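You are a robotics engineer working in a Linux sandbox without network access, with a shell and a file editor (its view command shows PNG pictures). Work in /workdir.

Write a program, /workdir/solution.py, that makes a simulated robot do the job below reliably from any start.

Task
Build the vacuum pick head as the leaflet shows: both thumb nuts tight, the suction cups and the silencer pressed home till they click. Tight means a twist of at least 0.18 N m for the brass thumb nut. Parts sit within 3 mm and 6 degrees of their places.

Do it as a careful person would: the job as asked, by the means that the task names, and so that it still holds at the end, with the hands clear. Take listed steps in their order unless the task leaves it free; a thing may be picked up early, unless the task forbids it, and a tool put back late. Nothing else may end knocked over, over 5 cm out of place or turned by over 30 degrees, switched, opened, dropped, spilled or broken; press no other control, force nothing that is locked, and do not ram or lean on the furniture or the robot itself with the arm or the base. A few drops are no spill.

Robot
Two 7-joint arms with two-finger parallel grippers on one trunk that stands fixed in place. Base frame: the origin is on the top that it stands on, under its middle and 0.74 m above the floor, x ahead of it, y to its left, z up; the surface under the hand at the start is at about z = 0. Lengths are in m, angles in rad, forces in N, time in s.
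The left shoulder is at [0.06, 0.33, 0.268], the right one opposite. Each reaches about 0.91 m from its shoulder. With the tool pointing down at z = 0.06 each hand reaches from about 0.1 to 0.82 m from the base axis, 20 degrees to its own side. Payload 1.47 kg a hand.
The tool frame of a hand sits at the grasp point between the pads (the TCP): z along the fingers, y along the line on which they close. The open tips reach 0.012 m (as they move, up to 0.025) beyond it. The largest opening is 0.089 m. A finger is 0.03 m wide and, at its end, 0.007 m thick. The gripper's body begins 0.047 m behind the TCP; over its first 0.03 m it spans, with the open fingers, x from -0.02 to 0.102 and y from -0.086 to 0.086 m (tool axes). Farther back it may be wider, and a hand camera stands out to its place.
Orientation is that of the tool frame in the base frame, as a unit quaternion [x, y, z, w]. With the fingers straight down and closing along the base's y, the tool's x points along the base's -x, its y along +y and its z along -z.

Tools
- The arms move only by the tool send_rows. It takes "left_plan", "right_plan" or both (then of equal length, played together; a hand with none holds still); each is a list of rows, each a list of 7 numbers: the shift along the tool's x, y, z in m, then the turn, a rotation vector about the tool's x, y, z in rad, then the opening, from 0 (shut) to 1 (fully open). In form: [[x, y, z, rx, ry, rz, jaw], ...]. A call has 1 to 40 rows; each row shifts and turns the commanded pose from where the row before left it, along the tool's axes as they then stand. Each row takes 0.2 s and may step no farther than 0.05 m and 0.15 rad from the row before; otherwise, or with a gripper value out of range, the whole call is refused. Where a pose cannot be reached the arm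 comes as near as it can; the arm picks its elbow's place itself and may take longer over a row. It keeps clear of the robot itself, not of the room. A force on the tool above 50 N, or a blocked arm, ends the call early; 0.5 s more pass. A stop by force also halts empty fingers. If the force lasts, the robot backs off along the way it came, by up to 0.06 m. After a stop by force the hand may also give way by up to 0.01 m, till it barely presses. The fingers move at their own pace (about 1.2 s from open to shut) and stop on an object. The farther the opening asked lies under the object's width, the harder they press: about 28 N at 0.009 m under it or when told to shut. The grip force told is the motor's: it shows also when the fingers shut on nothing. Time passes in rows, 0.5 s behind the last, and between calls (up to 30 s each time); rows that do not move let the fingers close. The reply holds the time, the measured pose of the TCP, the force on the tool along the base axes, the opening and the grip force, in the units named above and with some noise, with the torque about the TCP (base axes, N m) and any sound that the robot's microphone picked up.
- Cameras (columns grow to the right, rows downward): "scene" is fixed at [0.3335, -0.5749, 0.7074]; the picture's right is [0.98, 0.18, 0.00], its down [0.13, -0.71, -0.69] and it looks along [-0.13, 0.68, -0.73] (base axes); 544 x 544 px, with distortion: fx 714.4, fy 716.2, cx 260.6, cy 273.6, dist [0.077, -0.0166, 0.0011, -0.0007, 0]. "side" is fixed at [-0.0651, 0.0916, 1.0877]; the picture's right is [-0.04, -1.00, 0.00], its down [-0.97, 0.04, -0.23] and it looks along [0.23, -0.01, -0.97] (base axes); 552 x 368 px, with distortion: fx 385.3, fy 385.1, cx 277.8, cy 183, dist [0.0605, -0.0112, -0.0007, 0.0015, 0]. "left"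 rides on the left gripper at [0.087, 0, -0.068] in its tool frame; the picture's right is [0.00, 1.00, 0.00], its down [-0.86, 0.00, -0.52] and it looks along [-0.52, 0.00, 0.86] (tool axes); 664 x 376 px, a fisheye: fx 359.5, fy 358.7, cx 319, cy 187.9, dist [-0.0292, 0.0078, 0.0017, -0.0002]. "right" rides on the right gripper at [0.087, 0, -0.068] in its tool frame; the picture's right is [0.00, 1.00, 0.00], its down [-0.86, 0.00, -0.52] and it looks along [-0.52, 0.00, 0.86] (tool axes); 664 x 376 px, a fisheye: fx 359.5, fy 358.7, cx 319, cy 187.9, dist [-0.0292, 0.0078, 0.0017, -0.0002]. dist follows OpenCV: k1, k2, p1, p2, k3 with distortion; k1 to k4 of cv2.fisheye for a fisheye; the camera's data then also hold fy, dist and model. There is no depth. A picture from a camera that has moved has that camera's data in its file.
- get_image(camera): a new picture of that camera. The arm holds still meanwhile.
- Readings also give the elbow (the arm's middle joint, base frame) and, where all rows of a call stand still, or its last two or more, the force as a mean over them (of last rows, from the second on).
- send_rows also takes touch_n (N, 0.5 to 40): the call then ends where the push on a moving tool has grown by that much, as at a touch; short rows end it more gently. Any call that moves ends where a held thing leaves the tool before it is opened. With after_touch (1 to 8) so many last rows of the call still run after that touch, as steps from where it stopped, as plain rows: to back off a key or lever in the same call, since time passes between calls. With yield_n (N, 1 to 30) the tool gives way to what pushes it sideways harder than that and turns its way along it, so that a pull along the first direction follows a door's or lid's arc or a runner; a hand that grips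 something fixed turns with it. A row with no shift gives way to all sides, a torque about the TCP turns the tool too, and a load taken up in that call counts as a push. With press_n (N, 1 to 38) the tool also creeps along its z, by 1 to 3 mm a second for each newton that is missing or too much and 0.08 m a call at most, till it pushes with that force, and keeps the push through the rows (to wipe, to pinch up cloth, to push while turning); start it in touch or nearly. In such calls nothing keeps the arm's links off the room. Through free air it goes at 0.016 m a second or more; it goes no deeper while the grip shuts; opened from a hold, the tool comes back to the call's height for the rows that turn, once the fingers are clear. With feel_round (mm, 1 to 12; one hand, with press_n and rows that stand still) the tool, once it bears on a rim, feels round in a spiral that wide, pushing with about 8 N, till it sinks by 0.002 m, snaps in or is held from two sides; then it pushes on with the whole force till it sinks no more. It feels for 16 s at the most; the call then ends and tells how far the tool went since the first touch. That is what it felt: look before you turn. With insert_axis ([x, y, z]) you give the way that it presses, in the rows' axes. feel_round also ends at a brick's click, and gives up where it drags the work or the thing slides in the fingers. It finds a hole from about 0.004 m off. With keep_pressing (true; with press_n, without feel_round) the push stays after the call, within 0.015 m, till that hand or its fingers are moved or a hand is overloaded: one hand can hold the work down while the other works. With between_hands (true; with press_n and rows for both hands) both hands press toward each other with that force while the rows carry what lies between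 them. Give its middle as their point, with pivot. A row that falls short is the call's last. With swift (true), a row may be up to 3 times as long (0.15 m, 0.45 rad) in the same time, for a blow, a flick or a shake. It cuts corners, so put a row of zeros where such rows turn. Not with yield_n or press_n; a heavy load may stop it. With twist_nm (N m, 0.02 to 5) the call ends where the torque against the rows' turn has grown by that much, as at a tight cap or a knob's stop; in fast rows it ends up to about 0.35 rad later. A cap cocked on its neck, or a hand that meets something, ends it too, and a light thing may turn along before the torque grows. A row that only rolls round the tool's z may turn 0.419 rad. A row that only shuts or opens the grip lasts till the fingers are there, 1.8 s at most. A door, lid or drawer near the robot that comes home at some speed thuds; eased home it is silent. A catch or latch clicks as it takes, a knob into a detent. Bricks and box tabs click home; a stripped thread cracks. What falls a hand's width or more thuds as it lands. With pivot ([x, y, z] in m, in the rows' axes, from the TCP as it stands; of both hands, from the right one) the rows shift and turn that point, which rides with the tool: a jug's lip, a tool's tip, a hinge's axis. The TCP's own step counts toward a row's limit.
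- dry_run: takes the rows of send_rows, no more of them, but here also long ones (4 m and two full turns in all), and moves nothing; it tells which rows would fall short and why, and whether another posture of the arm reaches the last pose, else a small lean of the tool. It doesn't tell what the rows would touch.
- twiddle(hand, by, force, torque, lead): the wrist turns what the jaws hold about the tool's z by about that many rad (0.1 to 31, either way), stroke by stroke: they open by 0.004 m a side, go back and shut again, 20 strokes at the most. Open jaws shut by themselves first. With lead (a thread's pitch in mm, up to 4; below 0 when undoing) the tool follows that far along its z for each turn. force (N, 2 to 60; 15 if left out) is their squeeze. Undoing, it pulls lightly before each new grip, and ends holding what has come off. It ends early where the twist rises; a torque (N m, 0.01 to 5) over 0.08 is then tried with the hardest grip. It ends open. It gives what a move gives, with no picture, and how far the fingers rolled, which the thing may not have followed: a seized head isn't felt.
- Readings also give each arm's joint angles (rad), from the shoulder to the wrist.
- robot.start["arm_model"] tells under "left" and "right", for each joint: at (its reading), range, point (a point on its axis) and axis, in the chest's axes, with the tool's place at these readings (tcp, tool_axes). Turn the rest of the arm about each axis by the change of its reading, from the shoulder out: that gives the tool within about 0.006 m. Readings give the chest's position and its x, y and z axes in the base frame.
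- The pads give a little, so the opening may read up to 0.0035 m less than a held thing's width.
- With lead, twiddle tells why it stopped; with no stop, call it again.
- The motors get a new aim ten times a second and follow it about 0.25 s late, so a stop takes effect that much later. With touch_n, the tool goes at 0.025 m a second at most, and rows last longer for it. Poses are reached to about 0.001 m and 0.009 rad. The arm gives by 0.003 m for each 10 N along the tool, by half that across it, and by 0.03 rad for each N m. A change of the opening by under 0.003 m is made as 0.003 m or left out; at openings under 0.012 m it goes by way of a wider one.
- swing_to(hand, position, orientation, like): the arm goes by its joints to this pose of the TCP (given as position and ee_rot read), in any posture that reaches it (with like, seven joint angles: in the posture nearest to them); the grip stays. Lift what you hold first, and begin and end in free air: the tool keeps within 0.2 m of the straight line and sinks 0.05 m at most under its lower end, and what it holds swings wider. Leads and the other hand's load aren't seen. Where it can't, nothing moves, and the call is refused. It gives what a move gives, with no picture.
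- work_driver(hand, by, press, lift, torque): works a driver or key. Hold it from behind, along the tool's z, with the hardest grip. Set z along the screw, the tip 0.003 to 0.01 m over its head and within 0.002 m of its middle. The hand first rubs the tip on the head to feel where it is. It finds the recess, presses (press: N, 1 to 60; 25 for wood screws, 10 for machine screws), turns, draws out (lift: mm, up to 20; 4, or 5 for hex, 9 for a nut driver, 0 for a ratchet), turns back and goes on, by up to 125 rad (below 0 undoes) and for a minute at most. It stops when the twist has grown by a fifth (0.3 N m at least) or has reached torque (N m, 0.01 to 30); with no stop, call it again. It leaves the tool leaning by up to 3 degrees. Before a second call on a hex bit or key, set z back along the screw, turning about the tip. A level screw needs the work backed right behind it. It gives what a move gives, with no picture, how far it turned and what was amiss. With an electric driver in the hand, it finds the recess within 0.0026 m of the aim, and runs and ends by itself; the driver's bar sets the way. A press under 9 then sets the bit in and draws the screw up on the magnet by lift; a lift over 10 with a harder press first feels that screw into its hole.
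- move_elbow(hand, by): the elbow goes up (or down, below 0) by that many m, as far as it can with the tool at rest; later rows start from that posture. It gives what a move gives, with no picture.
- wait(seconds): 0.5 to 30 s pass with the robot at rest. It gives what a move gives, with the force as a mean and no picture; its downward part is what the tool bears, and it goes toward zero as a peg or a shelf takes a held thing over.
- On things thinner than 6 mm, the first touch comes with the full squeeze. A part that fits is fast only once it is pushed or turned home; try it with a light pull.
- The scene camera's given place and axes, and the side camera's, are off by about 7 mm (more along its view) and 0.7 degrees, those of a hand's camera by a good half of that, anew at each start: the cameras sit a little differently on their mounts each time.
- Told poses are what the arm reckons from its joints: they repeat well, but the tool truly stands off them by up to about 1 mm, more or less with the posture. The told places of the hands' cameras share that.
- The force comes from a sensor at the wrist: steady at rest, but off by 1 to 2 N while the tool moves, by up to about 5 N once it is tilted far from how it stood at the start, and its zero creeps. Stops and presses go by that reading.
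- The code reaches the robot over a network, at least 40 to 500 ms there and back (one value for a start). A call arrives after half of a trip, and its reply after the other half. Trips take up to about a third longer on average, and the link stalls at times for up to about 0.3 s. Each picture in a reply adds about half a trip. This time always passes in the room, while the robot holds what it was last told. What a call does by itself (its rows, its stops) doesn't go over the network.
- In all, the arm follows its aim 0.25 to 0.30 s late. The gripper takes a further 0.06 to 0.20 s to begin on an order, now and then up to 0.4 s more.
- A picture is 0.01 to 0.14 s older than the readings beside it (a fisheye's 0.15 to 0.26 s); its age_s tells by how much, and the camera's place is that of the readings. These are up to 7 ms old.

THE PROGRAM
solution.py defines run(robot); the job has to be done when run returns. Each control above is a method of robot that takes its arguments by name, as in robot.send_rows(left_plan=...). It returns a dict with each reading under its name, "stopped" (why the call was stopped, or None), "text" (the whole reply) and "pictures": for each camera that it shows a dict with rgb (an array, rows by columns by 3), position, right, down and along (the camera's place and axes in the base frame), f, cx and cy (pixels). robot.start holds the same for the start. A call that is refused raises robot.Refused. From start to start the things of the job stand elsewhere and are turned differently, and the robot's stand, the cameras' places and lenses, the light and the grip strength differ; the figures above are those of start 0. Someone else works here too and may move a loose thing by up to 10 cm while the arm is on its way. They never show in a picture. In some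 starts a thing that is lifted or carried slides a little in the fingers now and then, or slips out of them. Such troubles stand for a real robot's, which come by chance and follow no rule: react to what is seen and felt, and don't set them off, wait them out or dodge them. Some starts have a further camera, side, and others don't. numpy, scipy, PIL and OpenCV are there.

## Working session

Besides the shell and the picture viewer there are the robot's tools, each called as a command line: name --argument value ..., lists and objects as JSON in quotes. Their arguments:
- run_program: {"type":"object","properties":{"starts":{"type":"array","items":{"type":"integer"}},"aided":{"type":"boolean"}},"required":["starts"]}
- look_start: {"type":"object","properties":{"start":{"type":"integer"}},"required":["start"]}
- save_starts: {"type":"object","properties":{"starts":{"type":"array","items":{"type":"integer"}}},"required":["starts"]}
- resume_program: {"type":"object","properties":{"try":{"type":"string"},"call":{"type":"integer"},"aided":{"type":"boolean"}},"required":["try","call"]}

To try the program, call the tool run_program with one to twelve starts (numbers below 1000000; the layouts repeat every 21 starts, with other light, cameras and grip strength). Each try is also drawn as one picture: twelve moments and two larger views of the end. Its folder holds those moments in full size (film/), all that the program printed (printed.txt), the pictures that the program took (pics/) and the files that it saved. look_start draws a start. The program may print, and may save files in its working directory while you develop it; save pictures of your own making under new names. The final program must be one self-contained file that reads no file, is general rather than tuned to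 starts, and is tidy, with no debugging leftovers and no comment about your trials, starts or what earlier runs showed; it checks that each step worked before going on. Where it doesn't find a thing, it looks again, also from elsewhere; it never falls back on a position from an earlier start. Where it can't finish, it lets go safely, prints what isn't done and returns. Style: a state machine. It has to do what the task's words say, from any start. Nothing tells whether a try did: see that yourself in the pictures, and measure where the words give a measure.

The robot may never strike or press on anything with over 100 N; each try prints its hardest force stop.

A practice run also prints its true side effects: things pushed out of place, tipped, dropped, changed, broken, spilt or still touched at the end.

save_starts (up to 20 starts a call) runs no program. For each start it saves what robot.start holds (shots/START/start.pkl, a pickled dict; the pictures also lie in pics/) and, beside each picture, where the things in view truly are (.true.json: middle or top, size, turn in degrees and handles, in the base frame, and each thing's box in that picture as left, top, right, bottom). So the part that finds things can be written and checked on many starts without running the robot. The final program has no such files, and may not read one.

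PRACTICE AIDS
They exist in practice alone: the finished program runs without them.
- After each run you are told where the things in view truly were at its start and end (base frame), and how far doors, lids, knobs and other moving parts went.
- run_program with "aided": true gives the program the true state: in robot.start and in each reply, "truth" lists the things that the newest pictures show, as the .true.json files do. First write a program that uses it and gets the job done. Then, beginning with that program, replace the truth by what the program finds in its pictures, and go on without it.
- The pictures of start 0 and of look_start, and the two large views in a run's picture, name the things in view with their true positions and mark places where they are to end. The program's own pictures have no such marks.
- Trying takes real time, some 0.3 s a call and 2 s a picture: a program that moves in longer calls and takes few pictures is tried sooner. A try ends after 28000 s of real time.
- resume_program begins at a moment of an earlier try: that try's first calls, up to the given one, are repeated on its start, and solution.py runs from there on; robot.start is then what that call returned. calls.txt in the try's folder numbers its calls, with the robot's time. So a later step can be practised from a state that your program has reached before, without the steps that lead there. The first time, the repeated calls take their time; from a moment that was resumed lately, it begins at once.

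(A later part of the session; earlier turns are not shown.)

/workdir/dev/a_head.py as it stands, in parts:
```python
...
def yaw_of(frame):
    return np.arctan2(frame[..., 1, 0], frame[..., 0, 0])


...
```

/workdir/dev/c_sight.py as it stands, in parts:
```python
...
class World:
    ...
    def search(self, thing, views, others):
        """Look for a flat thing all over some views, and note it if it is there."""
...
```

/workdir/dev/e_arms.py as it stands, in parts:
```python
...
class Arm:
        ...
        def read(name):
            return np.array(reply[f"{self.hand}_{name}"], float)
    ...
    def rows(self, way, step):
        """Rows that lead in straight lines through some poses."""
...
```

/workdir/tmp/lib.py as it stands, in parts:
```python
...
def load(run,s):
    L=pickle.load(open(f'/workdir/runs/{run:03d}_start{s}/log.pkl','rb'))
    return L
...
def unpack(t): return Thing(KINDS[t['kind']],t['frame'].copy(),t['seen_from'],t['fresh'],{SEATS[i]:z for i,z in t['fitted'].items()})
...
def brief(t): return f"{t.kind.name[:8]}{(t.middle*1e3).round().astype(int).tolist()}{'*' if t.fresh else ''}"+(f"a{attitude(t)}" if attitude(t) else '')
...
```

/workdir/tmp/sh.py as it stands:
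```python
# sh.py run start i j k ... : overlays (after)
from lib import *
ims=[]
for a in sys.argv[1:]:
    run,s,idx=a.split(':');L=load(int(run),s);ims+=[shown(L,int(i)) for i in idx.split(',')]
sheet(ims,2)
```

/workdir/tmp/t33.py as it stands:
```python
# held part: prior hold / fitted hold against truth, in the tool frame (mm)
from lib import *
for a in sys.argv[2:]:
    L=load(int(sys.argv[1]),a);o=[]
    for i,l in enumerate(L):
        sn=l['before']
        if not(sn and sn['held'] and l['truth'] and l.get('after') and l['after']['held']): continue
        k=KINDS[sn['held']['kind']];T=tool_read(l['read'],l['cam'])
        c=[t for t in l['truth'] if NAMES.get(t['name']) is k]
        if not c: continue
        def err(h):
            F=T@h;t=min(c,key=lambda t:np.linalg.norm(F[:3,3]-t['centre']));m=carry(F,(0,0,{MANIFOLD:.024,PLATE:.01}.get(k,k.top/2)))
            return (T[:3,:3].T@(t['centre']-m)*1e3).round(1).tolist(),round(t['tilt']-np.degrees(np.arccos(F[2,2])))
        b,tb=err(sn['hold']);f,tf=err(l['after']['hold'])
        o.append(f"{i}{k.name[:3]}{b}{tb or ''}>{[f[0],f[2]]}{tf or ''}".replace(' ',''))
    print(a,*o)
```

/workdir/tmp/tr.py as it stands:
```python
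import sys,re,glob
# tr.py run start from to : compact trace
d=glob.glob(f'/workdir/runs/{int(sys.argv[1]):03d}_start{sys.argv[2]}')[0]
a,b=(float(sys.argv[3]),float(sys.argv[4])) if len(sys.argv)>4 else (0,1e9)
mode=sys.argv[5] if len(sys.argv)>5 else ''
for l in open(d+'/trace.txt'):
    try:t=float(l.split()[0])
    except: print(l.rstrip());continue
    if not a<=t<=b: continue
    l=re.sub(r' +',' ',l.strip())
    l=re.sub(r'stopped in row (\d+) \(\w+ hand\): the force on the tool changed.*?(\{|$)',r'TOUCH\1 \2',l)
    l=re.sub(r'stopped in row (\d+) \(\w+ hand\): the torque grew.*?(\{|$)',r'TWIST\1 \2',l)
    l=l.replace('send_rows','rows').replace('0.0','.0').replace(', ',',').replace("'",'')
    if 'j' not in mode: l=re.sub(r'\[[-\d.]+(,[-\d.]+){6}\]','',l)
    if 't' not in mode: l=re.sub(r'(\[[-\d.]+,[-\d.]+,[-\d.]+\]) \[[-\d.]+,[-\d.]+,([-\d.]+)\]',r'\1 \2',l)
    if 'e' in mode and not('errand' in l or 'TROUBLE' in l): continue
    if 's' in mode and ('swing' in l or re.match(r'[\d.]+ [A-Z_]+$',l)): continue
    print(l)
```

View /workdir/tmp/m.png

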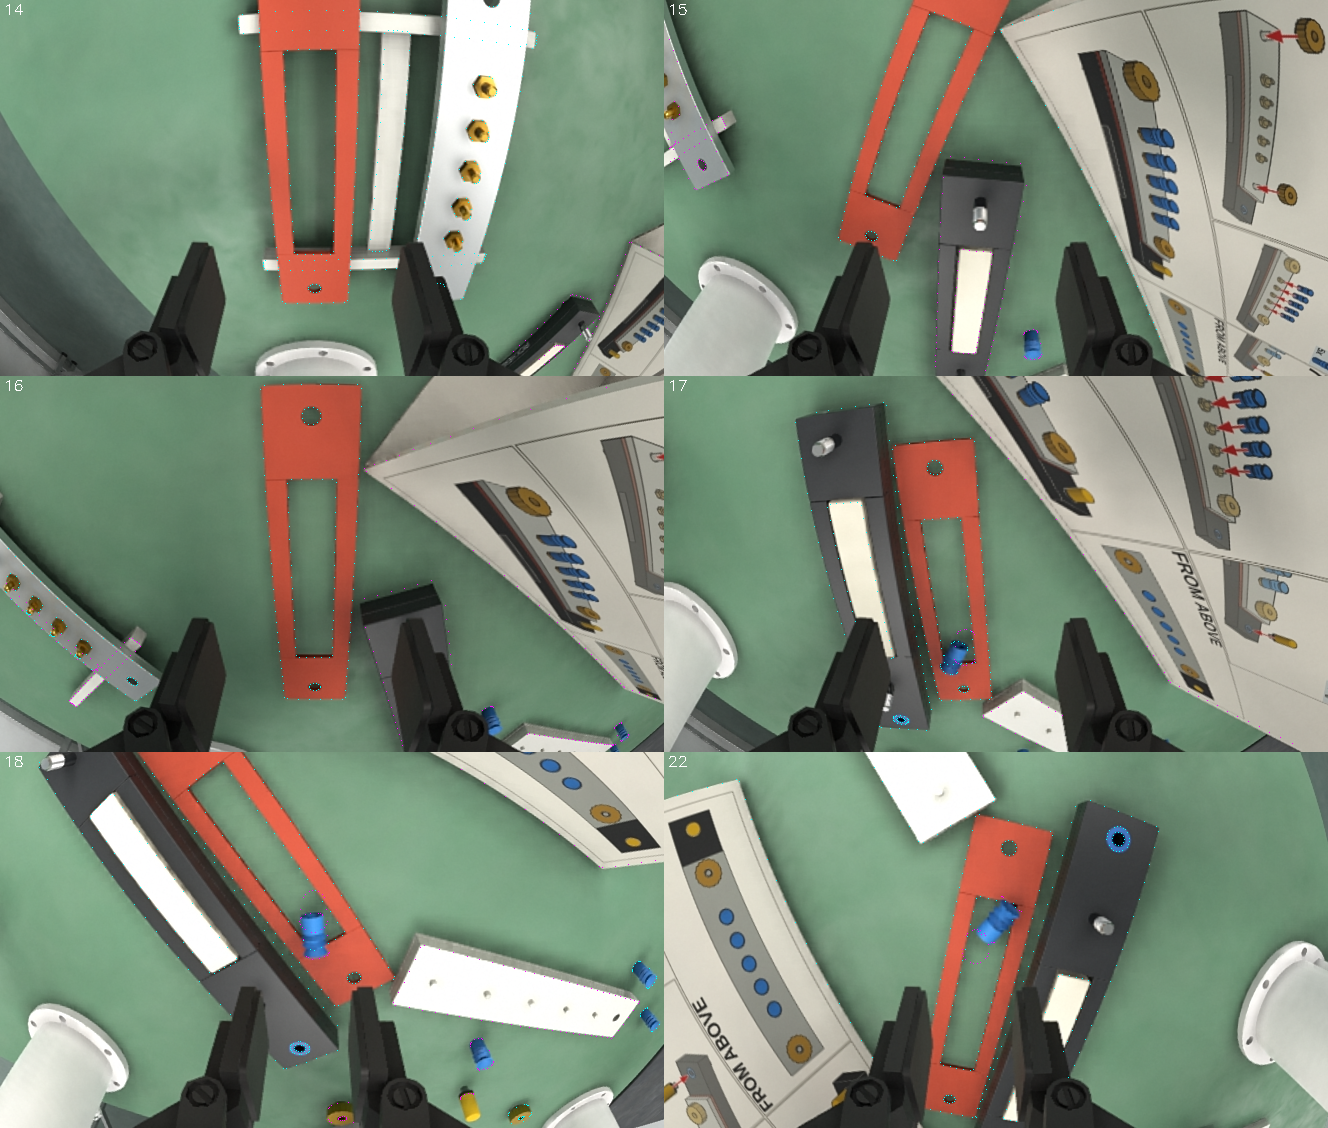

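```bash
cd /workdir && cut -c1-130 runs/012_start3/printed.txt | head -12; python tmp/tr.py 12 3 0 2000 e | tail -32 | cut -c1-150 | head -16;  python tmp/tr.py 12 3 520 720 s | cut -c1-170 | grep -v errand | head -70
```

```text
[492 p30] GRASP: the arm cannot go all the way down
[618 p39] PRESS: the suction cup did not click and comes off
[647 p40] PRESS: the suction cup did not click and comes off
[650 p40] RECOVER: a move was cut short
[654 p41] CARRY: the manifold does not show clearly
[666 p42] CARRY: the manifold does not show clearly
[678 p43] SET_DOWN: a move was cut short
[680 p43] RECOVER: a move was cut short
[688 p44] SET_DOWN: a move was cut short
[691 p44] RECOVER: a move was cut short
[698 p45] SET_DOWN: a move was cut short
[706 p46] SET_DOWN: a move was cut short
181.8 errand left cup plate att 0 -> cup plate over the studs cost 2.0 open .064 lean -15 [0.1965 0.5300 .0258] [0.3397 -0.2041 .0277] cpu 1.3
190.8 errand left cup plate att 0 -> cup plate over the studs cost 2.0 open .064 lean -15 [0.1969 0.5295 .0257] [0.3397 -0.2041 .0277] cpu 1.3
238.4 errand left thumb nut att 0 -> thumb nut 1 tight cost 1.2 open .044 lean 0 [0.3450 .0266 .0319] [0.3310 -0.2964 .0357] cpu 0.3
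244.2 errand left thumb nut att 0 -> thumb nut 1 tight cost 1.2 open .044 lean 0 [0.3466 .0254 .0319] [0.3294 -0.2961 .0360] cpu 0.3
347.6 errand left thumb nut att 0 -> thumb nut 2 tight cost 2.3 open .044 lean 0 [0.2415 0.1970 .0319] [0.3303 -0.1026 .0355] cpu 0.8
353.3 errand left thumb nut att 0 -> thumb nut 2 tight cost 1.7 open .044 lean 0 [0.2426 0.1967 .0319] [0.3303 -0.1026 .0355] cpu 0.5
456.2 errand left suction cup att 0 -> suction cup 1 clicked home cost 1.4 open .031 lean 0 [0.2084 -0.2232 .0361] [0.3297 -0.2482 .0398] cpu 0.4
461.8 errand left suction cup att 0 -> suction cup 1 clicked home cost 1.1 open .031 lean 0 [0.2069 -0.2245 .0361] [0.3298 -0.2494 .0400] cpu 0.3
483.3 errand left suction cup att 0 -> suction cup 2 clicked home cost 1.4 open .031 lean -15 [.0191 -0.1470 .0331] [0.3302 -0.2238 .0400] cpu 0.2
492.4 errand left suction cup att 0 -> suction cup 2 clicked home cost 1.3 open .031 lean -15 [.0190 -0.1469 .0331] [0.3302 -0.2238 .0400] cpu 0.2
492.4 TROUBLE GRASP the arm cannot go all the way down
495.9 errand left suction cup att 0 -> suction cup 2 clicked home cost 1.6 open .031 lean -15 [.0233 -0.1451 .0331] [0.3302 -0.2238 .0400] cpu 0.4
502.8 errand left suction cup att 0 -> suction cup 2 clicked home cost 1.3 open .031 lean -15 [.0237 -0.1447 .0331] [0.3302 -0.2238 .0400] cpu 0.2
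527.1 errand left suction cup att 0 -> suction cup 3 clicked home cost 1.9 open .031 lean -15 [.0308 .0991 .0331] [0.3302 -0.1988 .0398] cpu 0.7
534.0 errand left suction cup att 0 -> suction cup 3 clicked home cost 1.6 open .031 lean -15 [.0302 0.1006 .0331] [0.3302 -0.1988 .0398] cpu 0.7
563.9 errand left suction cup att 0 -> suction cup 4 clicked home cost 2.2 open .031 lean -15 [.0065 0.1797 .0331] [0.3264 -0.1705 .0398] cpu 0.8
520.1 rows l 7 {touch_n: 3} [0.3303 -0.2278 .0804] [-0.8,.0,0.3] .02 .0144  TOUCH5 
522.9 rows l 5 {press_n: 24,feel_round: 4} [0.3302 -0.2274 .0734] [-1.0,-0.8,0.2] .02 .0148  stopped in row 5 (left hand): it sank and bears again,or is held from two sid
522.9 off suction cup 2 clicked home [-0.1,0.4,0.3]
524.2 rows l 1 [0.3302 -0.2274 .0733] [-0.7,-0.1,.0] .01 .0315 
525.9 rows l 4 [0.3304 -0.2373 0.1566] [-0.8,-0.1,-0.5] .01 .0312 
527.1 picture 34
534.0 picture 35
537.2 rows l 4 [.0355 0.1003 .0528] [-0.2,-0.1,0.5] .03 .0312 
538.9 rows l 5 {touch_n: 4} [.0303 0.1012 .0339] [-0.4,-0.3,0.6] .03 .0315 
540.5 rows l 1 [.0303 0.1012 .0339] [-0.3,-0.1,0.5] .03 .0144 
542.1 rows l 4 [.0408 0.1013 0.1173] [-0.3,-0.4,0.5] .02 .0144 
547.0 picture 36
549.4 rows l 5 [0.3297 -0.1935 .0852] [0.2,-0.6,0.6] .0 .0144 
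551.7 rows l 7 {touch_n: 3} [0.3297 -0.1938 .0748] [0.6,.0,1.2] -.01 .0148  TOUCH7 
559.8 rows l 5 {press_n: 24,feel_round: 4} [0.3264 -0.1906 .0732] [1.2,-1.5,.0] .02 .0148  stopped in row 5 (left hand): it sank and bears again,or is held from two sides
559.8 off suction cup 3 clicked home [3.2,-3.3,-0.3]
561.2 rows l 1 [0.3263 -0.1906 .0731] [0.4,-0.1,0.7] -.01 .0315 
562.7 rows l 4 [0.3257 -0.1786 0.1563] [0.6,-0.4,0.6] -.01 .0312 
563.9 picture 37
573.3 picture 38
576.2 rows l 4 [.0054 0.1745 .0524] [-0.3,-0.1,-0.1] .04 .0312 
578.0 rows l 5 {touch_n: 4} [.0065 0.1792 .0339] [-0.6,-0.3,-0.2] .03 .0315 
579.6 rows l 1 [.0065 0.1792 .0339] [-0.5,-0.3,-0.2] .03 .0144 
581.3 rows l 4 [.0036 0.1693 0.1173] [-0.4,-0.2,-0.3] .03 .0144 
588.1 picture 39
590.7 rows l 5 [0.3267 -0.1735 .0862] [-0.6,-0.2,-0.3] .02 .0148 
592.5 rows l 7 {touch_n: 3} [0.3266 -0.1744 .0798] [-1.0,-1.3,-1.0] .03 .0152  TOUCH6 
610.3 rows l 5 {press_n: 24,feel_round: 4} [0.3248 -0.1739 .0744] [-9.7,10.6,11.2] .06 .0152  {the left tool went since the first touch: [-.002,.0005,-.0004]}
611.2 rows l 1 [0.3249 -0.1739 .0748] [-8.1,8.4,5.9] .06 .0152 
614.4 rows l 12 {press_n: 32} [0.3250 -0.1780 .0707] [-13.6,15.2,30.5] 0.11 .0152 
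615.4 rows l 1 [0.3250 -0.1778 .0709] [-9.4,6.9,14.1] 0.11 .0152 
618.4 rows l 11 {touch_n: 4} [0.3250 -0.1778 .0711] [-7.2,2.5,6.2] .09 .0152 
618.4 TROUBLE PRESS the suction cup did not click and comes off
621.1 rows l 4 [0.3294 -0.1824 0.1503] [-0.6,-0.4,-0.3] .02 .0144 
626.6 picture 40
629.3 rows l 5 [0.3262 -0.1603 .0856] [0.4,-0.1,0.4] .01 .0144 
631.3 rows l 7 {touch_n: 3} [0.3266 -0.1609 .0787] [0.4,.0,1.3] .01 .0144  TOUCH6 
639.9 rows l 5 {press_n: 24,feel_round: 4} [0.3264 -0.1656 .0704] [0.2,0.4,1.7] .01 .0144  stopped in row 5 (left hand): it sank and bears again,or is held from two sides
643.1 rows l 12 {press_n: 32} [0.3269 -0.1665 .0696] [-8.7,16.5,32.8] -0.24 .0144 
644.0 rows l 1 [0.3266 -0.1665 .0698] [-3.4,5.9,15.5] -0.11 .0144 
646.8 rows l 10 {touch_n: 4} [0.3265 -0.1665 .0698] [-0.8,0.6,6.7] -.05 .0144 
646.8 TROUBLE PRESS the suction cup did not click and comes off
650.5 rows l 4 [0.3266 -0.1507 0.1486] [0.5,-0.4,-10.3] .0 .0144 
650.5 TROUBLE RECOVER a move was cut short
654.0 picture 41
654.0 TROUBLE CARRY the manifold does not show clearly
666.0 picture 42
666.0 TROUBLE CARRY the manifold does not show clearly
674.0 picture 43
677.8 rows l 5 [0.4031 -0.1732 .0675] [-2.8,-1.8,33.3] -0.11 .0144 
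677.8 TROUBLE SET_DOWN a move was cut short
680.4 rows l 2 [0.4013 -0.1652 .0923] [-0.5,-0.3,0.3] .03 .0144 
680.4 TROUBLE RECOVER a move was cut short
684.7 picture 44
688.1 rows l 5 [0.4034 -0.1688 .0640] [-7.1,7.4,34.3] .02 .0144 
688.1 TROUBLE SET_DOWN a move was cut short
690.6 rows l 2 [0.4003 -0.1682 .0934] [-0.8,-0.2,-0.3] .02 .0144 
690.6 TROUBLE RECOVER a move was cut short
694.3 picture 45
697.7 rows l 5 [0.4017 -0.1656 .0668] [-1.3,-0.9,1.1] .05 .0144  stopped in row 5 (left hand): the force on the tool passed its limit at 50 N (the readings are from after
697.7 TROUBLE SET_DOWN a move was cut short
700.2 rows l 2 [0.4038 -0.1727 0.1170] [-0.9,-0.4,0.2] .01 .0144  {stops so far: 1,the hardest at 50 N}
702.4 picture 46
705.8 rows l 5 [0.4018 -0.1656 .0666] [-1.0,-1.3,1.3] .04 .0144  stopped in row 5 (left hand): the force on the tool passed its limit at 50 N (the readings are from after
705.8 TROUBLE SET_DOWN a move was cut short
708.4 rows l 2 [0.4037 -0.1730 0.1171] [-0.8,-0.2,-0.1] .02 .0144  {stops so far: 2,the hardest at 50 N}
710.8 picture 47
714.5 rows l 5 [0.4031 -0.1676 .0642] [-6.8,8.9,34.4] .0 .0144  {stops so far: 2,the hardest at 50 N}
714.5 TROUBLE SET_DOWN a move was cut short
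716.9 rows l 2 [0.4009 -0.1687 .0940] [-0.6,-0.1,-0.3] .04 .0144  {stops so far: 2,the hardest at 50 N}
```

```bash
cd /workdir/tmp && python sh.py 12:3:36,37,39,40,41,43; python t33.py 12 3 | tr ' ' '\n' | grep suc | tr '\n' ' '; python - <<'EOF'
from lib import *
L=load(12,3)
for i in (34,36,37,39,40,41):
    print(i,[(t['name'][-6:],t['centre'],t['tilt'],t['yaw']) for t in L[i]['truth'] if t['name'][-3:] in('cup','old') and t['centre'][0]>.25])
    m=[unpack(t) for t in L[i]['after']['things'] if t['kind']=='manifold'];print('  ',[(brief(t),np.degrees(yaw_of(t.frame)).round(1)) for t in m])
EOF
```

```text
28suc[-0.5,0.1,0.2]>[-0.5,0.2] 33suc[0.0,0.5,-0.4]1>[0.0,-0.4]1 36suc[-1.2,-0.4,-0.4]>[-1.2,-0.4] 39suc[-0.6,-0.1,-0.6]>[-0.6,-0.6] 40suc[-3.9,0.4,-2.9]11>[-3.9,-2.9]11 41suc[-4.8,0.4,-3.8]8>[-4.8,-3.8]8 42suc[-4.2,0.4,-3.4]8>[-4.2,-3.4]8 43suc[-4.2,0.3,-2.9]8>[-4.2,-2.9]8 44suc[-6.5,-0.2,-7.7]44>[-6.5,-7.7]44 45suc[-7.7,0.1,-8.6]52>[-7.7,-8.6]52 46suc[-7.2,-0.0,-8.6]52>[-7.2,-8.6]52 47suc[-7.4,-0.3,-8.5]52>[-7.4,-8.5]52 48suc[-7.7,0.1,-8.6]52>[-7.7,-8.6]52 34 [('on cup', [0.337, 0.311, 0.012], 0, 30.0), ('on cup', [0.33, -0.248, 0.052], 0, 31.0), ('on cup', [0.33, -0.223, 0.052], 0, -42.0), ('nifold', [0.331, -0.174, 0.024], 0, 90.0)]
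   [('manifold[330, -174, 12]*', np.float64(90.1))]
36 [('on cup', [0.33, -0.189, 0.137], 0, -159.0), ('on cup', [0.337, 0.311, 0.012], 0, 30.0), ('on cup', [0.33, -0.248, 0.052], 0, 31.0), ('on cup', [0.33, -0.223, 0.052], 0, -42.0), ('nifold', [0.331, -0.174, 0.024], 0, 90.0)]
   [('manifold[330, -173, 12]*', np.float64(90.2))]
37 [('on cup', [0.327, -0.196, 0.052], 0, -160.0), ('on cup', [0.337, 0.311, 0.012], 0, 30.0), ('on cup', [0.328, -0.246, 0.052], 0, 32.0), ('on cup', [0.327, -0.221, 0.052], 0, -41.0), ('nifold', [0.327, -0.172, 0.024], 0, 91.0)]
   [('manifold[326, -171, 12]*', np.float64(91.2))]
39 [('on cup', [0.327, -0.196, 0.052], 0, -160.0), ('on cup', [0.337, 0.311, 0.012], 0, 30.0), ('on cup', [0.327, -0.18, 0.137], 0, -120.0), ('on cup', [0.328, -0.246, 0.052], 0, 32.0), ('on cup', [0.327, -0.221, 0.052], 0, -41.0), ('nifold', [0.327, -0.172, 0.024], 0, 91.0)]
   [('manifold[327, -171, 12]*', np.float64(91.0))]
40 [('on cup', [0.327, -0.189, 0.052], 0, -160.0), ('on cup', [0.337, 0.311, 0.012], 0, 30.0), ('on cup', [0.327, -0.163, 0.14], 11, 63.0), ('on cup', [0.328, -0.239, 0.052], 0, 32.0), ('on cup', [0.328, -0.214, 0.052], 0, -41.0), ('nifold', [0.327, -0.165, 0.024], 0, 91.0)]
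   [('manifold[327, -164, 12]*', np.float64(91.1))]
41 [('on cup', [0.327, -0.173, 0.139], 10, -156.0), ('on cup', [0.337, 0.311, 0.012], 0, 30.0), ('on cup', [0.327, -0.158, 0.141], 8, 76.0), ('on cup', [0.329, -0.223, 0.148], 11, 32.0), ('on cup', [0.328, -0.198, 0.144], 11, -40.0), ('nifold', [0.327, -0.155, 0.107], 11, 92.0)]
   [('manifold[327, -164, 12]', np.float64(91.1))]
```

View /workdir/tmp/m.png

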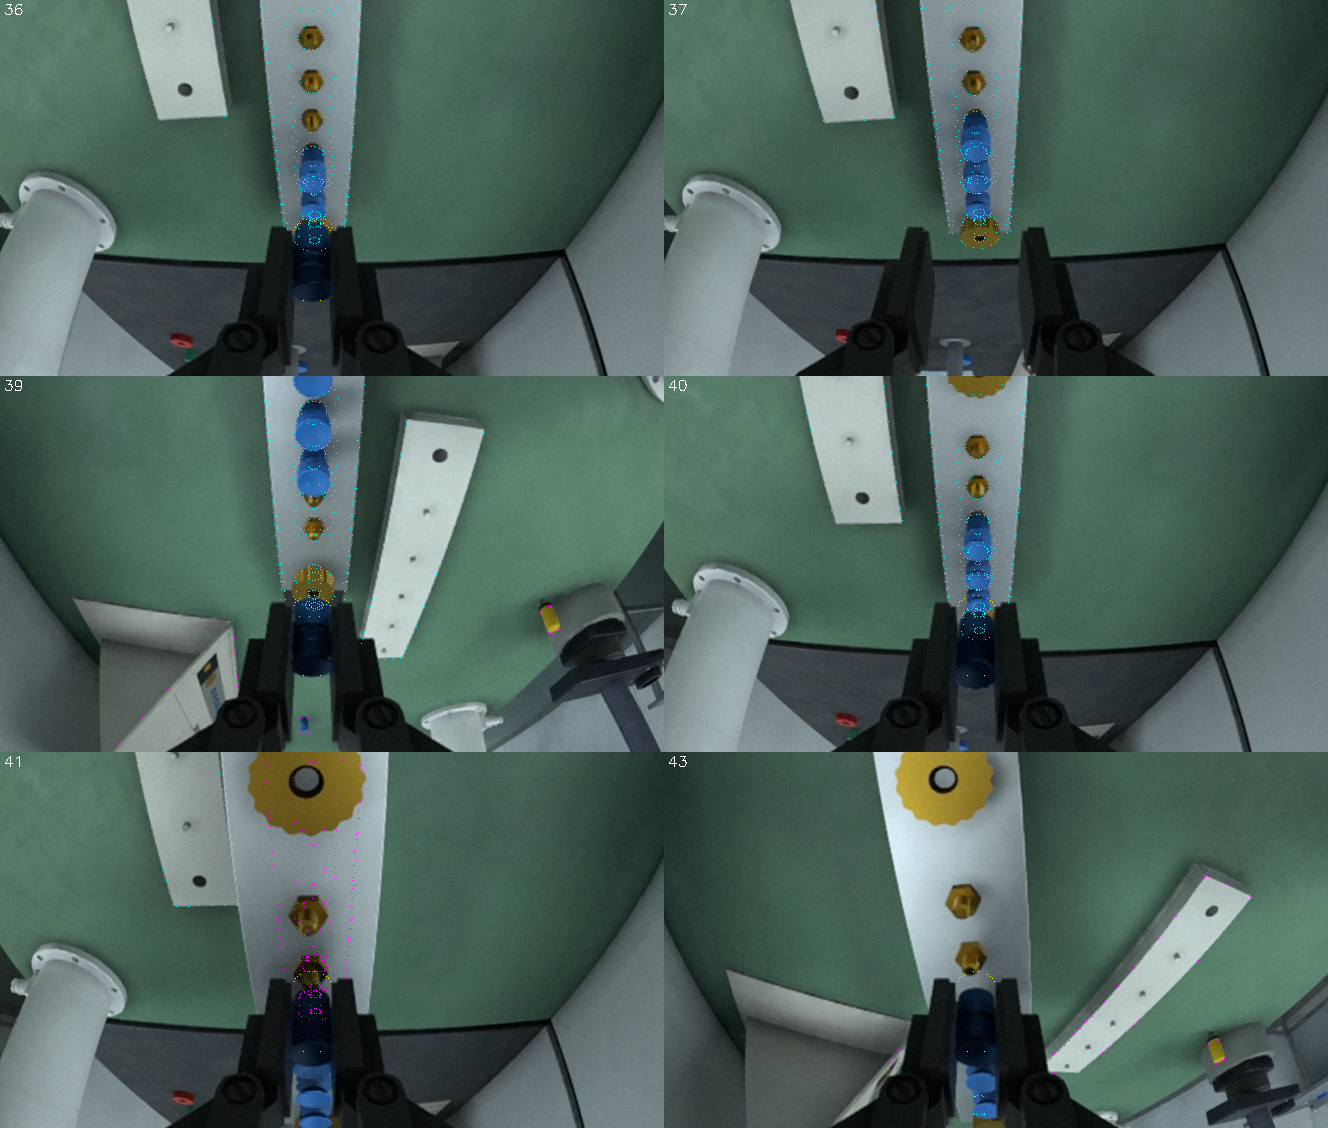

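```bash
cd /workdir/tmp && cat > t41.py <<'EOF'
import re,sys,glob
def P(l): return [[float(x) for x in re.split('[ ,]+',m.strip())] for m in re.findall(r'\[([-\d., ]+)\]',l)]
for d in sorted(sum([glob.glob(f'/workdir/runs/{int(r):03d}_*') for r in sys.argv[2:]],[])):
    T=open(d+'/trace.txt').read().split('\n');out=[]
    for i,l in enumerate(T):
        if ' errand ' in l: er=l
        if l.endswith(' INSERT') and sys.argv[1] in er:
            j=i+1;rows=[]
            while j<len(T) and not re.search('RELEASE|TROUBLE|SCREW',T[j]):
                if 'send_rows' in T[j]: rows.append(T[j])
                j+=1
            if not rows: continue
            z0=P(er)[0][2]+P(er)[1][2]-(0.014 if 0 else 0);t=float(rows[0].split()[0]);s=f"L{er.split('lean')[1].split()[0]}";p0=P(rows[0])[0];pe=P(rows[-1])[0]
            for r in rows[1:]:
                p=P(r);tt=float(r.split()[0]);k='F' if 'feel_round' in r else 'P' if 'press_n' in r else 't' if 'touch_n' in r else 'm'
                s+=f" {k}{'!' if 'stopped' in r else ''}{'*' if 'snap' in r else ''}{tt-t:.0f}s z{1e3*(p[0][2]-pe[2]):.1f}"+(f" d{1e3*((p[0][0]-p0[0])**2+(p[0][1]-p0[1])**2)**.5:.1f}" if k in'FP' else '');t=tt
            out.append(s+(' TROUBLE' if 'TROUBLE' in T[j] else ''))
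    print(d[-11:],' | '.join(out))
EOF
python t41.py 'suction cup' 11 12; echo; python t41.py silencer 11 12; echo; python t41.py nut 11 12;  echo; python t41.py 'cup plate' 11 12; echo; python t41.py gasket 11 12; echo; python t41.py filter 11 12
```

```text
/011_start0 
011_start10 L30 t!2s z1.6 F!*8s z0.0 d1.4 | L0 t!2s z8.0 F!*6s z0.0 d1.3 | L0 t!2s z7.4 F!*3s z0.0 d0.6 | L0 t!2s z6.3 F!*7s z0.0 d2.1 | L-15 t!2s z8.0 F!*7s z0.0 d1.4
011_start11 L0 t!2s z6.9 F!*9s z0.0 d9.2 | L0 t!2s z7.2 F!*3s z0.0 d0.8 | L0 t!2s z7.3 F!*3s z0.0 d0.2 | L0 t!2s z7.4 F!*3s z0.0 d0.6 | L-15 t!2s z7.2 F!*10s z0.0 d1.7
011_start16 
/011_start8 
/012_start0 
/012_start1 
012_start12 L0 t!2s z7.4 F!*3s z0.0 d1.1 | L0 t!2s z6.9 F!*9s z0.0 d2.6 | L0 t!2s z7.1 F!*2s z0.0 d0.5 | L0 t!2s z1.3 F!*9s z0.0 d1.9 | L0 t!2s z1.2 F!*9s z0.0 d1.4
012_start13 L0 t!2s z1.3 F!*7s z0.0 d1.5 | L-30 t!2s z1.0 F!*7s z0.0 d3.0 | L-30 t!2s z1.1 F!*7s z0.0 d3.3 | L0 t!2s z1.3 F!*7s z0.0 d1.8 | L-15 t!2s z7.9 F!*3s z0.0 d1.4
012_start16 
/012_start2 L0 t!2s z7.2 F!*8s z0.0 d1.8 | L-15 t!2s z6.8 F!*9s z0.0 d2.7 | L0 t!2s z9.1 F18s z8.1 d4.5 m1s z8.1 P*3s z-0.2 d3.9 m1s z0.0 | L0 t!2s z6.9 F!*8s z0.0 d2.8 | L-15 t!2s z1.3 F!*7s z0.0 d3.7
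/012_start3 L0 t!2s z7.0 F!*3s z0.0 d0.7 | L-15 t!2s z7.0 F!*3s z0.0 d0.6 | L-15 t!2s z1.6 F!*8s z0.0 d4.4 | L-15 t!2s z8.7 F18s z3.3 d1.9 m1s z3.7 P3s z-0.4 d4.8 m1s z-0.2 t3s z0.0 TROUBLE | L-15 t!2s z8.9 F!9s z0.6 d5.3 P3s z-0.2 d6.2 m1s z0.0 t3s z0.0 TROUBLE
/012_start4 L0 t!2s z7.3 F!*3s z0.0 d0.8
/012_start5 L0 t!2s z7.0 F!*2s z0.0 d0.5 | L0 t!2s z1.2 F!*6s z0.0 d2.6 | L-30 t!2s z6.5 F!*10s z0.0 d1.1 | L0 t!2s z1.5 F!*9s z0.0 d0.7 | L0 t!2s z1.5 F!*8s z0.0 d1.1
/012_start8 

/011_start0 
011_start10 L-15 t!3s z1.3 P*3s z0.0 d0.6 | L0 P3s z0.0 d1.4 t!1s z0.0
011_start11 L0 t!2s z1.4 P*3s z0.0 d1.0
011_start16 
/011_start8 
/012_start0 
/012_start1 
012_start12 L0 t!2s z1.5 P*3s z0.0 d0.4 m1s z0.0
012_start13 L0 t!2s z1.6 P*3s z0.0 d0.7 m1s z0.0
012_start16 
/012_start2 L0 t!2s z8.0 F!4s z1.3 d0.8 P*3s z0.0 d0.8 m1s z0.0
/012_start3 
/012_start4 
/012_start5 L0 t!2s z5.1 P3s z4.7 d1.5 m1s z4.9 P*3s z0.0 d2.8 m1s z0.0
/012_start8 

/011_start0 L0 t!2s z4.7 F!9s z0.0 d5.7
011_start10 L0 t!2s z4.8 F!5s z0.0 d2.0 | L0 t!2s z5.6 F!10s z0.0 d1.7
011_start11 L0 t!2s z0.0 | L0 t!2s z0.0
011_start16 
/011_start8 L0 t!1s z4.4 F!6s z0.0 d1.5
/012_start0 
/012_start1 
012_start12 L0 t!2s z0.0 | L0 t!2s z0.0
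012_start13 L0 t!2s z0.0 | L0 t!2s z0.0
012_start16 
/012_start2 L0 t!2s z0.0 | L0 t!2s z0.0
/012_start3 L0 t!2s z0.0 | L0 t!2s z0.0
/012_start4 L0 t!2s z4.8 F!10s z0.0 d4.1 | L0 t!2s z0.0
/012_start5 L0 t!2s z0.0 | L0 t!2s z0.0
/012_start8 

/011_start0 L0 t!3s z7.2 F!5s z0.0 d1.7
011_start10 L-0 t!3s z7.5 F!7s z0.0 d1.3
011_start11 L0 t!4s z0.0
011_start16 
/011_start8 L0 t!2s z17.6 F!8s z0.0 d2.2
/012_start0 
/012_start1 
012_start12 L0 t!2s z20.0 F!5s z0.0 d0.9
012_start13 L0 t!4s z0.0
012_start16 
/012_start2 L-11 t4s z0.0
/012_start3 L-15 t!2s z17.5 F18s z0.1 d8.7 m1s z0.0
/012_start4 L-11 t!2s z13.4 F!3s z0.0 d0.7
/012_start5 L0 t!3s z7.1 F!3s z0.0 d1.7
/012_start8 

/011_start0 L-15 t!2s z23.0 F!6s z0.0 d1.8
011_start10 L-0 t!3s z8.5 F!3s z0.0 d2.0
011_start11 L0 t!4s z0.0
011_start16 
/011_start8 L0 t!3s z11.1 F!3s z0.0 d1.9
/012_start0 
/012_start1 
012_start12 L0 t!3s z8.7 F18s z-0.3 d9.6 m1s z0.0
012_start13 L0 t!3s z8.6 F!6s z0.0 d1.7
012_start16 
/012_start2 L-15 t!4s z0.0
/012_start3 L-15 t!4s z0.0
/012_start4 L-15 t!4s z1.5 F14s z0.0 d9.8 m1s z0.0
/012_start5 L0 t!4s z2.1 F9s z-0.1 d8.3 m1s z0.0 TROUBLE | L0 t!2s z23.7 F!5s z0.0 d0.8
/012_start8 

/011_start0 L-15 t!2s z0.0
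011_start10 L0 t!2s z0.0
011_start11 L-0 t!2s z4.8 F12s z0.0 d9.0
011_start16 
/011_start8 L-15 t!2s z3.8 F14s z0.0 d12.6
/012_start0 
/012_start1 
012_start12 L15 t!2s z0.3 F9s z-0.2 d8.8 m1s z0.0
012_start13 L-15 t!2s z0.3 F13s z0.0 d12.8 m1s z0.0
012_start16 
/012_start2 L-30 t!2s z1.6 F!8s z0.0 d1.3
/012_start3 L0 t!2s z0.0
/012_start4 L0 t!2s z0.0
/012_start5 L-15 t!2s z0.0
/012_start8 L-15 t!2s z0.0
```

```bash
cd /workdir && grep -h -A2 "press_n': \(26\|32\|34\)}" runs/012_*/trace.txt | sed -e 's/send_rows//' -e 's/  */ /g' | cut -c1-150 | grep -v '^--' | head -40; grep -h -A1 "since the first touch" runs/012_*/trace.txt | grep -v stopped | sed -e 's/send_rows//' -e 's/  */ /g' | cut -c1-230 | head -20; grep -h feel_round runs/01[12]_*/trace.txt | sed -e 's/.*hand): //' | cut -c1-60 | sort | uniq -c | sort -rn | head -5
```

```text
 661.2 l 12 {'press_n': 26} [0.3149 -0.0574 0.0556] [-7.6, 11.4, 26.0] [0.34, 0.15, -0.02] 0.0156 [0.9, 0.3, 0.1, 2.3, -0.0, 0.6, 0.3] {'heard': 'snap
 662.1 l 1 [0.3148 -0.0572 0.0556] [-2.9, 4.5, 9.2] [0.07, -0.04, 0.0] 0.0156 [0.9, 0.3, 0.1, 2.3, -0.0, 0.6, 0.3] 
 662.1 RELEASE
 633.6 r 12 {'press_n': 26} [0.2726 -0.0212 0.0560] [-6.0, -9.1, 27.2] [-0.24, 0.24, -0.01] 0.0155 [0.9, 0.0, 0.0, 2.6, -0.0, 0.5, -0.1] {'heard': 'sn
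 634.4 r 1 [0.2723 -0.0213 0.0560] [-0.4, -0.6, 5.4] [0.05, 0.07, -0.01] 0.0155 [0.9, 0.0, 0.0, 2.6, -0.0, 0.5, -0.1] 
 634.4 RELEASE
 658.4 r 12 {'press_n': 32} [0.4236 -0.1582 0.0684] [-12.2, 0.1, 29.6] [0.06, 0.38, 0.0] 0.0145 [0.4, 0.1, 0.0, 2.5, 0.0, 0.6, -0.9] {'heard': 'snap'}
 659.5 r 1 [0.4229 -0.1585 0.0686] [-4.5, 3.2, 9.2] [0.22, 0.15, 0.02] 0.0145 [0.4, 0.1, 0.0, 2.5, 0.0, 0.6, -0.9] 
 659.5 RELEASE
 773.1 r 12 {'press_n': 26} [0.3803 -0.3044 0.0561] [-10.5, -1.3, 23.5] [0.08, 0.34, 0.02] 0.0155 [0.0, -0.1, 0.0, 2.8, 0.0, 0.5, 2.2] {'heard': 'snap
 774.2 r 1 [0.3800 -0.3043 0.0561] [-1.7, 0.2, 4.4] [0.01, 0.18, -0.02] 0.0155 [0.0, -0.1, 0.0, 2.8, 0.0, 0.5, 2.2] 
 774.2 RELEASE
 614.4 l 12 {'press_n': 32} [0.3250 -0.1780 0.0707] [-13.6, 15.2, 30.5] [0.45, 0.22, 0.11] 0.0152 [1.1, 0.7, 0.0, 1.5, -0.1, 1.2, -0.4] 
 615.4 l 1 [0.3250 -0.1778 0.0709] [-9.4, 6.9, 14.1] [0.21, 0.12, 0.11] 0.0152 [1.1, 0.7, 0.0, 1.5, -0.1, 1.2, -0.4] 
 618.4 l 11 {'touch_n': 4} [0.3250 -0.1778 0.0711] [-7.2, 2.5, 6.2] [0.12, 0.07, 0.09] 0.0152 [1.1, 0.7, 0.0, 1.5, -0.1, 1.2, -0.4] 
 643.1 l 12 {'press_n': 32} [0.3269 -0.1665 0.0696] [-8.7, 16.5, 32.8] [0.13, 0.18, -0.24] 0.0144 [1.0, 0.4, 0.1, 2.1, 0.3, 0.4, 2.4] 
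 644.0 l 1 [0.3266 -0.1665 0.0698] [-3.4, 5.9, 15.5] [0.03, 0.14, -0.11] 0.0144 [1.0, 0.4, 0.1, 2.1, 0.3, 0.4, 2.4] 
 646.8 l 10 {'touch_n': 4} [0.3265 -0.1665 0.0698] [-0.8, 0.6, 6.7] [0.05, 0.06, -0.05] 0.0144 [1.0, 0.4, 0.0, 2.1, 0.3, 0.4, 2.4] 
 697.5 l 12 {'press_n': 26} [0.3213 -0.0676 0.0570] [-6.3, 8.2, 24.7] [0.35, 0.14, 0.0] 0.0155 [1.0, 0.3, 0.0, 2.2, -0.0, 0.6, 0.2] 
 698.3 l 1 [0.3213 -0.0676 0.0572] [-3.0, 4.2, 11.4] [0.21, 0.08, 0.0] 0.0155 [1.0, 0.3, 0.0, 2.2, -0.0, 0.6, 0.2] 
 701.3 l 12 {'press_n': 34} [0.3221 -0.0687 0.0523] [-7.4, 11.7, 32.7] [0.43, 0.16, -0.02] 0.0155 [1.0, 0.3, 0.0, 2.2, -0.0, 0.6, 0.2] {'heard': 'snap
 702.1 l 1 [0.3220 -0.0685 0.0523] [-1.0, 2.0, 11.2] [0.07, -0.08, 0.01] 0.0155 [1.0, 0.3, 0.0, 2.2, -0.0, 0.6, 0.2] 
 702.1 RELEASE
 136.8 r 5 {'press_n': 8, 'feel_round': 4} [0.2778 0.0951 0.0521] [5.4, 3.4, 7.5] [0.11, 0.01, 0.11] 0.0216 [1.1, 0.4, 0.0, 2.0, -0.2, 0.9, 2.6] {'the right tool went since the first touch': [0.0031, -0.0089, 0.0]}
 137.7 r 1 [0.2762 0.0938 0.0523] [3.9, 4.6, 1.8] [0.14, -0.08, 0.14] 0.0216 [1.1, 0.4, 0.0, 2.0, -0.2, 0.9, 2.6] 
--
 182.7 r 5 {'press_n': 8, 'feel_round': 4} [0.2767 0.0859 0.0464] [8.6, 4.1, 8.4] [0.03, -0.33, 0.22] 0.048 [1.1, 0.3, 0.0, 2.3, -0.0, 0.6, 2.4] {'the right tool went since the first touch': [-0.0008, -0.0094, 0.0]}
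 183.5 r 1 [0.2737 0.0845 0.0467] [7.2, 3.0, 4.8] [0.01, -0.29, 0.15] 0.048 [1.1, 0.3, 0.0, 2.3, -0.0, 0.6, 2.4] 
--
 211.9 RELEASE
--
 452.2 RELEASE
--
 483.4 RELEASE
--
 508.6 RELEASE
--
 541.4 RELEASE
--
 628.4 RELEASE
--
 124.5 r 5 {'press_n': 8, 'feel_round': 4} [0.3067 0.0994 0.0520] [-2.5, 2.9, 6.8] [-0.04, 0.07, -0.23] 0.0217 [1.0, 0.3, 0.1, 2.4, 0.2, 0.2, 2.7] {'the right tool went since the first touch': [-0.0126, 0.0023, 0.0]}
 125.3 r 1 [0.3072 0.0991 0.0520] [-0.8, 4.6, 2.5] [0.13, -0.03, -0.18] 0.0217 [1.0, 0.3, 0.1, 2.4, 0.2, 0.2, 2.7] 
     52 it sank and bears again, or is held from two sides; the comm
      1   654.0    send_rows r 5 {'press_n': 24, 'feel_round': 4} [0
      1   610.3    send_rows l 5 {'press_n': 24, 'feel_round': 4} [0
      1   231.4    send_rows l 5 {'press_n': 8, 'feel_round': 4} [0.
      1   226.5    send_rows l 5 {'press_n': 8, 'feel_round': 4} [0.
```

```bash
cd /workdir && cut -c1-130 runs/012_start4/printed.txt | head -8; python tmp/tr.py 12 4 0 700 e | cut -c1-150 | uniq -f1 -w40
```

```text
[84 p9] SET_DOWN: the manifold met something above the table
[144 p15] CARRY: a swing was stopped
[653 p36] GRASP: the fingers shut on 0.0000 m instead of the suction cup
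[685 p40] APPROACH: swing_to was refused: it found no way there; nothing moved
[688 p41] APPROACH: swing_to was refused: it found no way there; nothing moved
[692 p42] APPROACH: swing_to was refused: it found no way there; nothing moved
[696 p43] APPROACH: swing_to was refused: it found no way there; nothing moved
[700 p44] APPROACH: swing_to was refused: it found no way there; nothing moved
49.9 errand right manifold att 0 -> aside cost 1.3 open .064 lean -0 [0.1603 0.2332 .0279] [0.4000 -0.1800 .0000] cpu 1.0
84.1 TROUBLE SET_DOWN the manifold met something above the table
97.9 errand right filter att 0 -> aside cost 3.5 open .038 lean -30 [.0712 -0.2189 .0348] [0.3400 -0.3000 .0000] cpu 1.7
129.4 errand right filter att 0 -> filter in its pocket cost 1.9 open .038 lean 0 [0.1603 0.1008 .0305] [0.4421 -0.1422 .0145] cpu 0.6
143.8 TROUBLE CARRY a swing was stopped
153.3 errand right filter att 0 -> filter in its pocket cost 1.6 open .038 lean 0 [0.3469 -0.2334 .0304] [0.4429 -0.1431 .0145] cpu 0.8
178.3 errand left gasket att 0 -> gasket over the studs cost 4.0 open .064 lean -15 [0.1139 0.5543 .0376] [0.4426 -0.1430 .0235] cpu 0.7
232.1 errand left cup plate att 0 -> cup plate over the studs cost 2.4 open .064 lean -12 [0.2610 0.3998 .0327] [0.4342 -0.1405 .0282] cpu 1.2
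268.1 errand left thumb nut att 0 -> thumb nut 1 tight cost 1.5 open .044 lean 0 [0.3226 0.1238 .0319] [0.3641 -.0735 .0359] cpu 0.4
383.8 errand left thumb nut att 0 -> aside cost 3.0 open .044 lean -15 [.0603 .0771 .0299] [0.3000 .0800 .0000] cpu 2.4
413.3 errand left thumb nut att 0 -> thumb nut 2 tight cost 1.6 open .044 lean 0 [0.1602 .0800 .0269] [0.5059 -0.2073 .0361] cpu 0.5
640.6 errand left suction cup att 0 -> suction cup 1 clicked home cost 1.5 open .031 lean 0 [0.3011 -.0365 .0361] [0.3994 -0.1061 .0401] cpu 0.6
652.6 TROUBLE GRASP the fingers shut on .0000 m instead of the suction cup
658.0 errand left suction cup att 0 -> suction cup 1 clicked home cost 1.4 open .031 lean 0 [0.2284 -0.2041 .0523] [0.3991 -0.1049 .0402] cpu 0.4
684.8 TROUBLE APPROACH swing_to was refused: it found no way there; nothing moved
688.5 errand left suction cup att 0 -> suction cup 2 clicked home cost 1.5 open .031 lean 0 [0.1780 -0.2394 .0361] [0.4171 -0.1231 .0402] cpu 0.5
688.5 TROUBLE APPROACH swing_to was refused: it found no way there; nothing moved
692.4 errand left suction cup att 0 -> suction cup 2 clicked home cost 1.5 open .031 lean 0 [0.1780 -0.2394 .0361] [0.4171 -0.1231 .0402] cpu 0.5
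692.4 TROUBLE APPROACH swing_to was refused: it found no way there; nothing moved
696.1 errand left suction cup att 0 -> suction cup 2 clicked home cost 1.5 open .031 lean 0 [0.1780 -0.2394 .0361] [0.4171 -0.1231 .0402] cpu 0.5
696.1 TROUBLE APPROACH swing_to was refused: it found no way there; nothing moved
70.0 errand left suction cup att 0 -> suction cup 2 clicked home cost 1.5 open .031 lean 0 [0.1780 -0.2394 .0361] [0.4171 -0.1231 .0402] cpu 0.5
70.0 TROUBLE APPROACH swing_to was refused: it found no way there; nothing moved
```

```bash
cd /workdir/tmp && python tr.py 12 4 630 662 | cut -c1-150; python sh.py 12:4:35,36,37,38;  python - <<'EOF'
from lib import *
L=load(12,4)
last=None
for i,l in enumerate(L):
    if not l['truth']: continue
    c=[(t['centre'],t['tilt']) for t in l['truth'] if t['name'][-3:]=='cup']
    c=sorted(c)
    if c!=last and i>7: print(i,l['read']['clock'],c)
    last=c
EOF
```

```text
631.1 rows l 3 [0.5033 -0.2087 .0624] [1.2,-0.4,-0.2] 0.25 .0276 
632.5 rows l 3 [0.5032 -0.2088 .0623] [0.8,.0,-0.1] 0.26 .0276 
633.8 rows l 3 [0.5031 -0.2088 .0623] [0.4,-0.5,-0.1] 0.27 .0276 
635.1 rows l 3 [0.5031 -0.2089 .0623] [0.4,-0.4,0.5] 0.29 .0276 
636.4 rows l 3 [0.5030 -0.2089 .0623] [-0.1,0.2,0.2] 0.37 .0276 
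636.4 RELEASE
636.4 off thumb nut 2 tight [-.0,-0.6,0.2]
637.7 rows l 1 [0.5030 -0.2089 .0624] [0.2,0.6,-0.2] .02 .0436 
639.4 rows l 4 [0.5034 -0.2090 0.1474] [0.1,0.4,0.2] .02 .0436 
640.6 picture 35
640.6 CHOOSE
640.6 errand left suction cup att 0 -> suction cup 1 clicked home cost 1.5 open .031 lean 0 [0.3011 -.0365 .0361] [0.3994 -0.1061 .0401] cpu 0.6
640.6 APPROACH
644.2 swing_to l 0 [0.3009 -.0363 0.1210] [0.3,0.3,-0.3] .02 .0436 
645.6 rows l 1 [0.3011 -.0365 0.1210] [0.3,0.4,-0.2] .02 .0304 
646.8 picture 36
646.8 CHOOSE
646.8 errand left suction cup att 0 -> suction cup 1 clicked home cost 1.0 open .031 lean 0 [0.3003 -.0338 .0361] [0.3992 -0.1048 .0402] cpu 0.2
646.8 GRASP
649.2 rows l 4 [0.3001 -.0340 .0559] [0.4,0.6,-0.1] .03 .0304 
651.1 rows l 6 {touch_n: 4} [0.3003 -.0342 .0366] [0.3,0.4,-0.1] .03 .0304 
652.6 rows l 1 [0.3002 -.0341 .0365] [0.2,0.5,-0.1] .03 .0 
652.6 TROUBLE GRASP the fingers shut on .0000 m instead of the suction cup
652.6 RECOVER
655.4 rows l 1 [0.3002 -.0341 .0364] [0.4,0.5,-0.2] .03 .0308 
656.9 rows l 4 [0.2998 -.0333 0.1212] [0.4,0.8,-0.3] .03 .0308 
658.0 picture 37
658.0 CHOOSE
658.0 errand left suction cup att 0 -> suction cup 1 clicked home cost 1.4 open .031 lean 0 [0.2284 -0.2041 .0523] [0.3991 -0.1049 .0402] cpu 0.4
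658.0 APPROACH
661.4 swing_to l 0 [0.2290 -0.2041 0.1374] [0.5,0.7,-0.2] .03 .0308 
16 147.7 [([0.178, -0.238, 0.012], 0), ([0.228, -0.202, 0.028], 0), ([0.253, 0.153, 0.012], 0), ([0.3, -0.033, 0.012], 0), ([0.304, -0.196, 0.008], 89)]
37 658.0 [([0.178, -0.238, 0.012], 0), ([0.228, -0.202, 0.028], 0), ([0.253, 0.153, 0.012], 0), ([0.301, -0.092, 0.008], 85), ([0.304, -0.196, 0.008], 89)]
39 673.4 [([0.178, -0.238, 0.012], 0), ([0.253, 0.153, 0.012], 0), ([0.301, -0.092, 0.008], 85), ([0.304, -0.196, 0.008], 89), ([0.4, -0.104, 0.138], 1)]
40 684.8 [([0.178, -0.238, 0.012], 0), ([0.253, 0.153, 0.012], 0), ([0.301, -0.092, 0.008], 85), ([0.304, -0.196, 0.008], 89), ([0.399, -0.105, 0.052], 0)]
```

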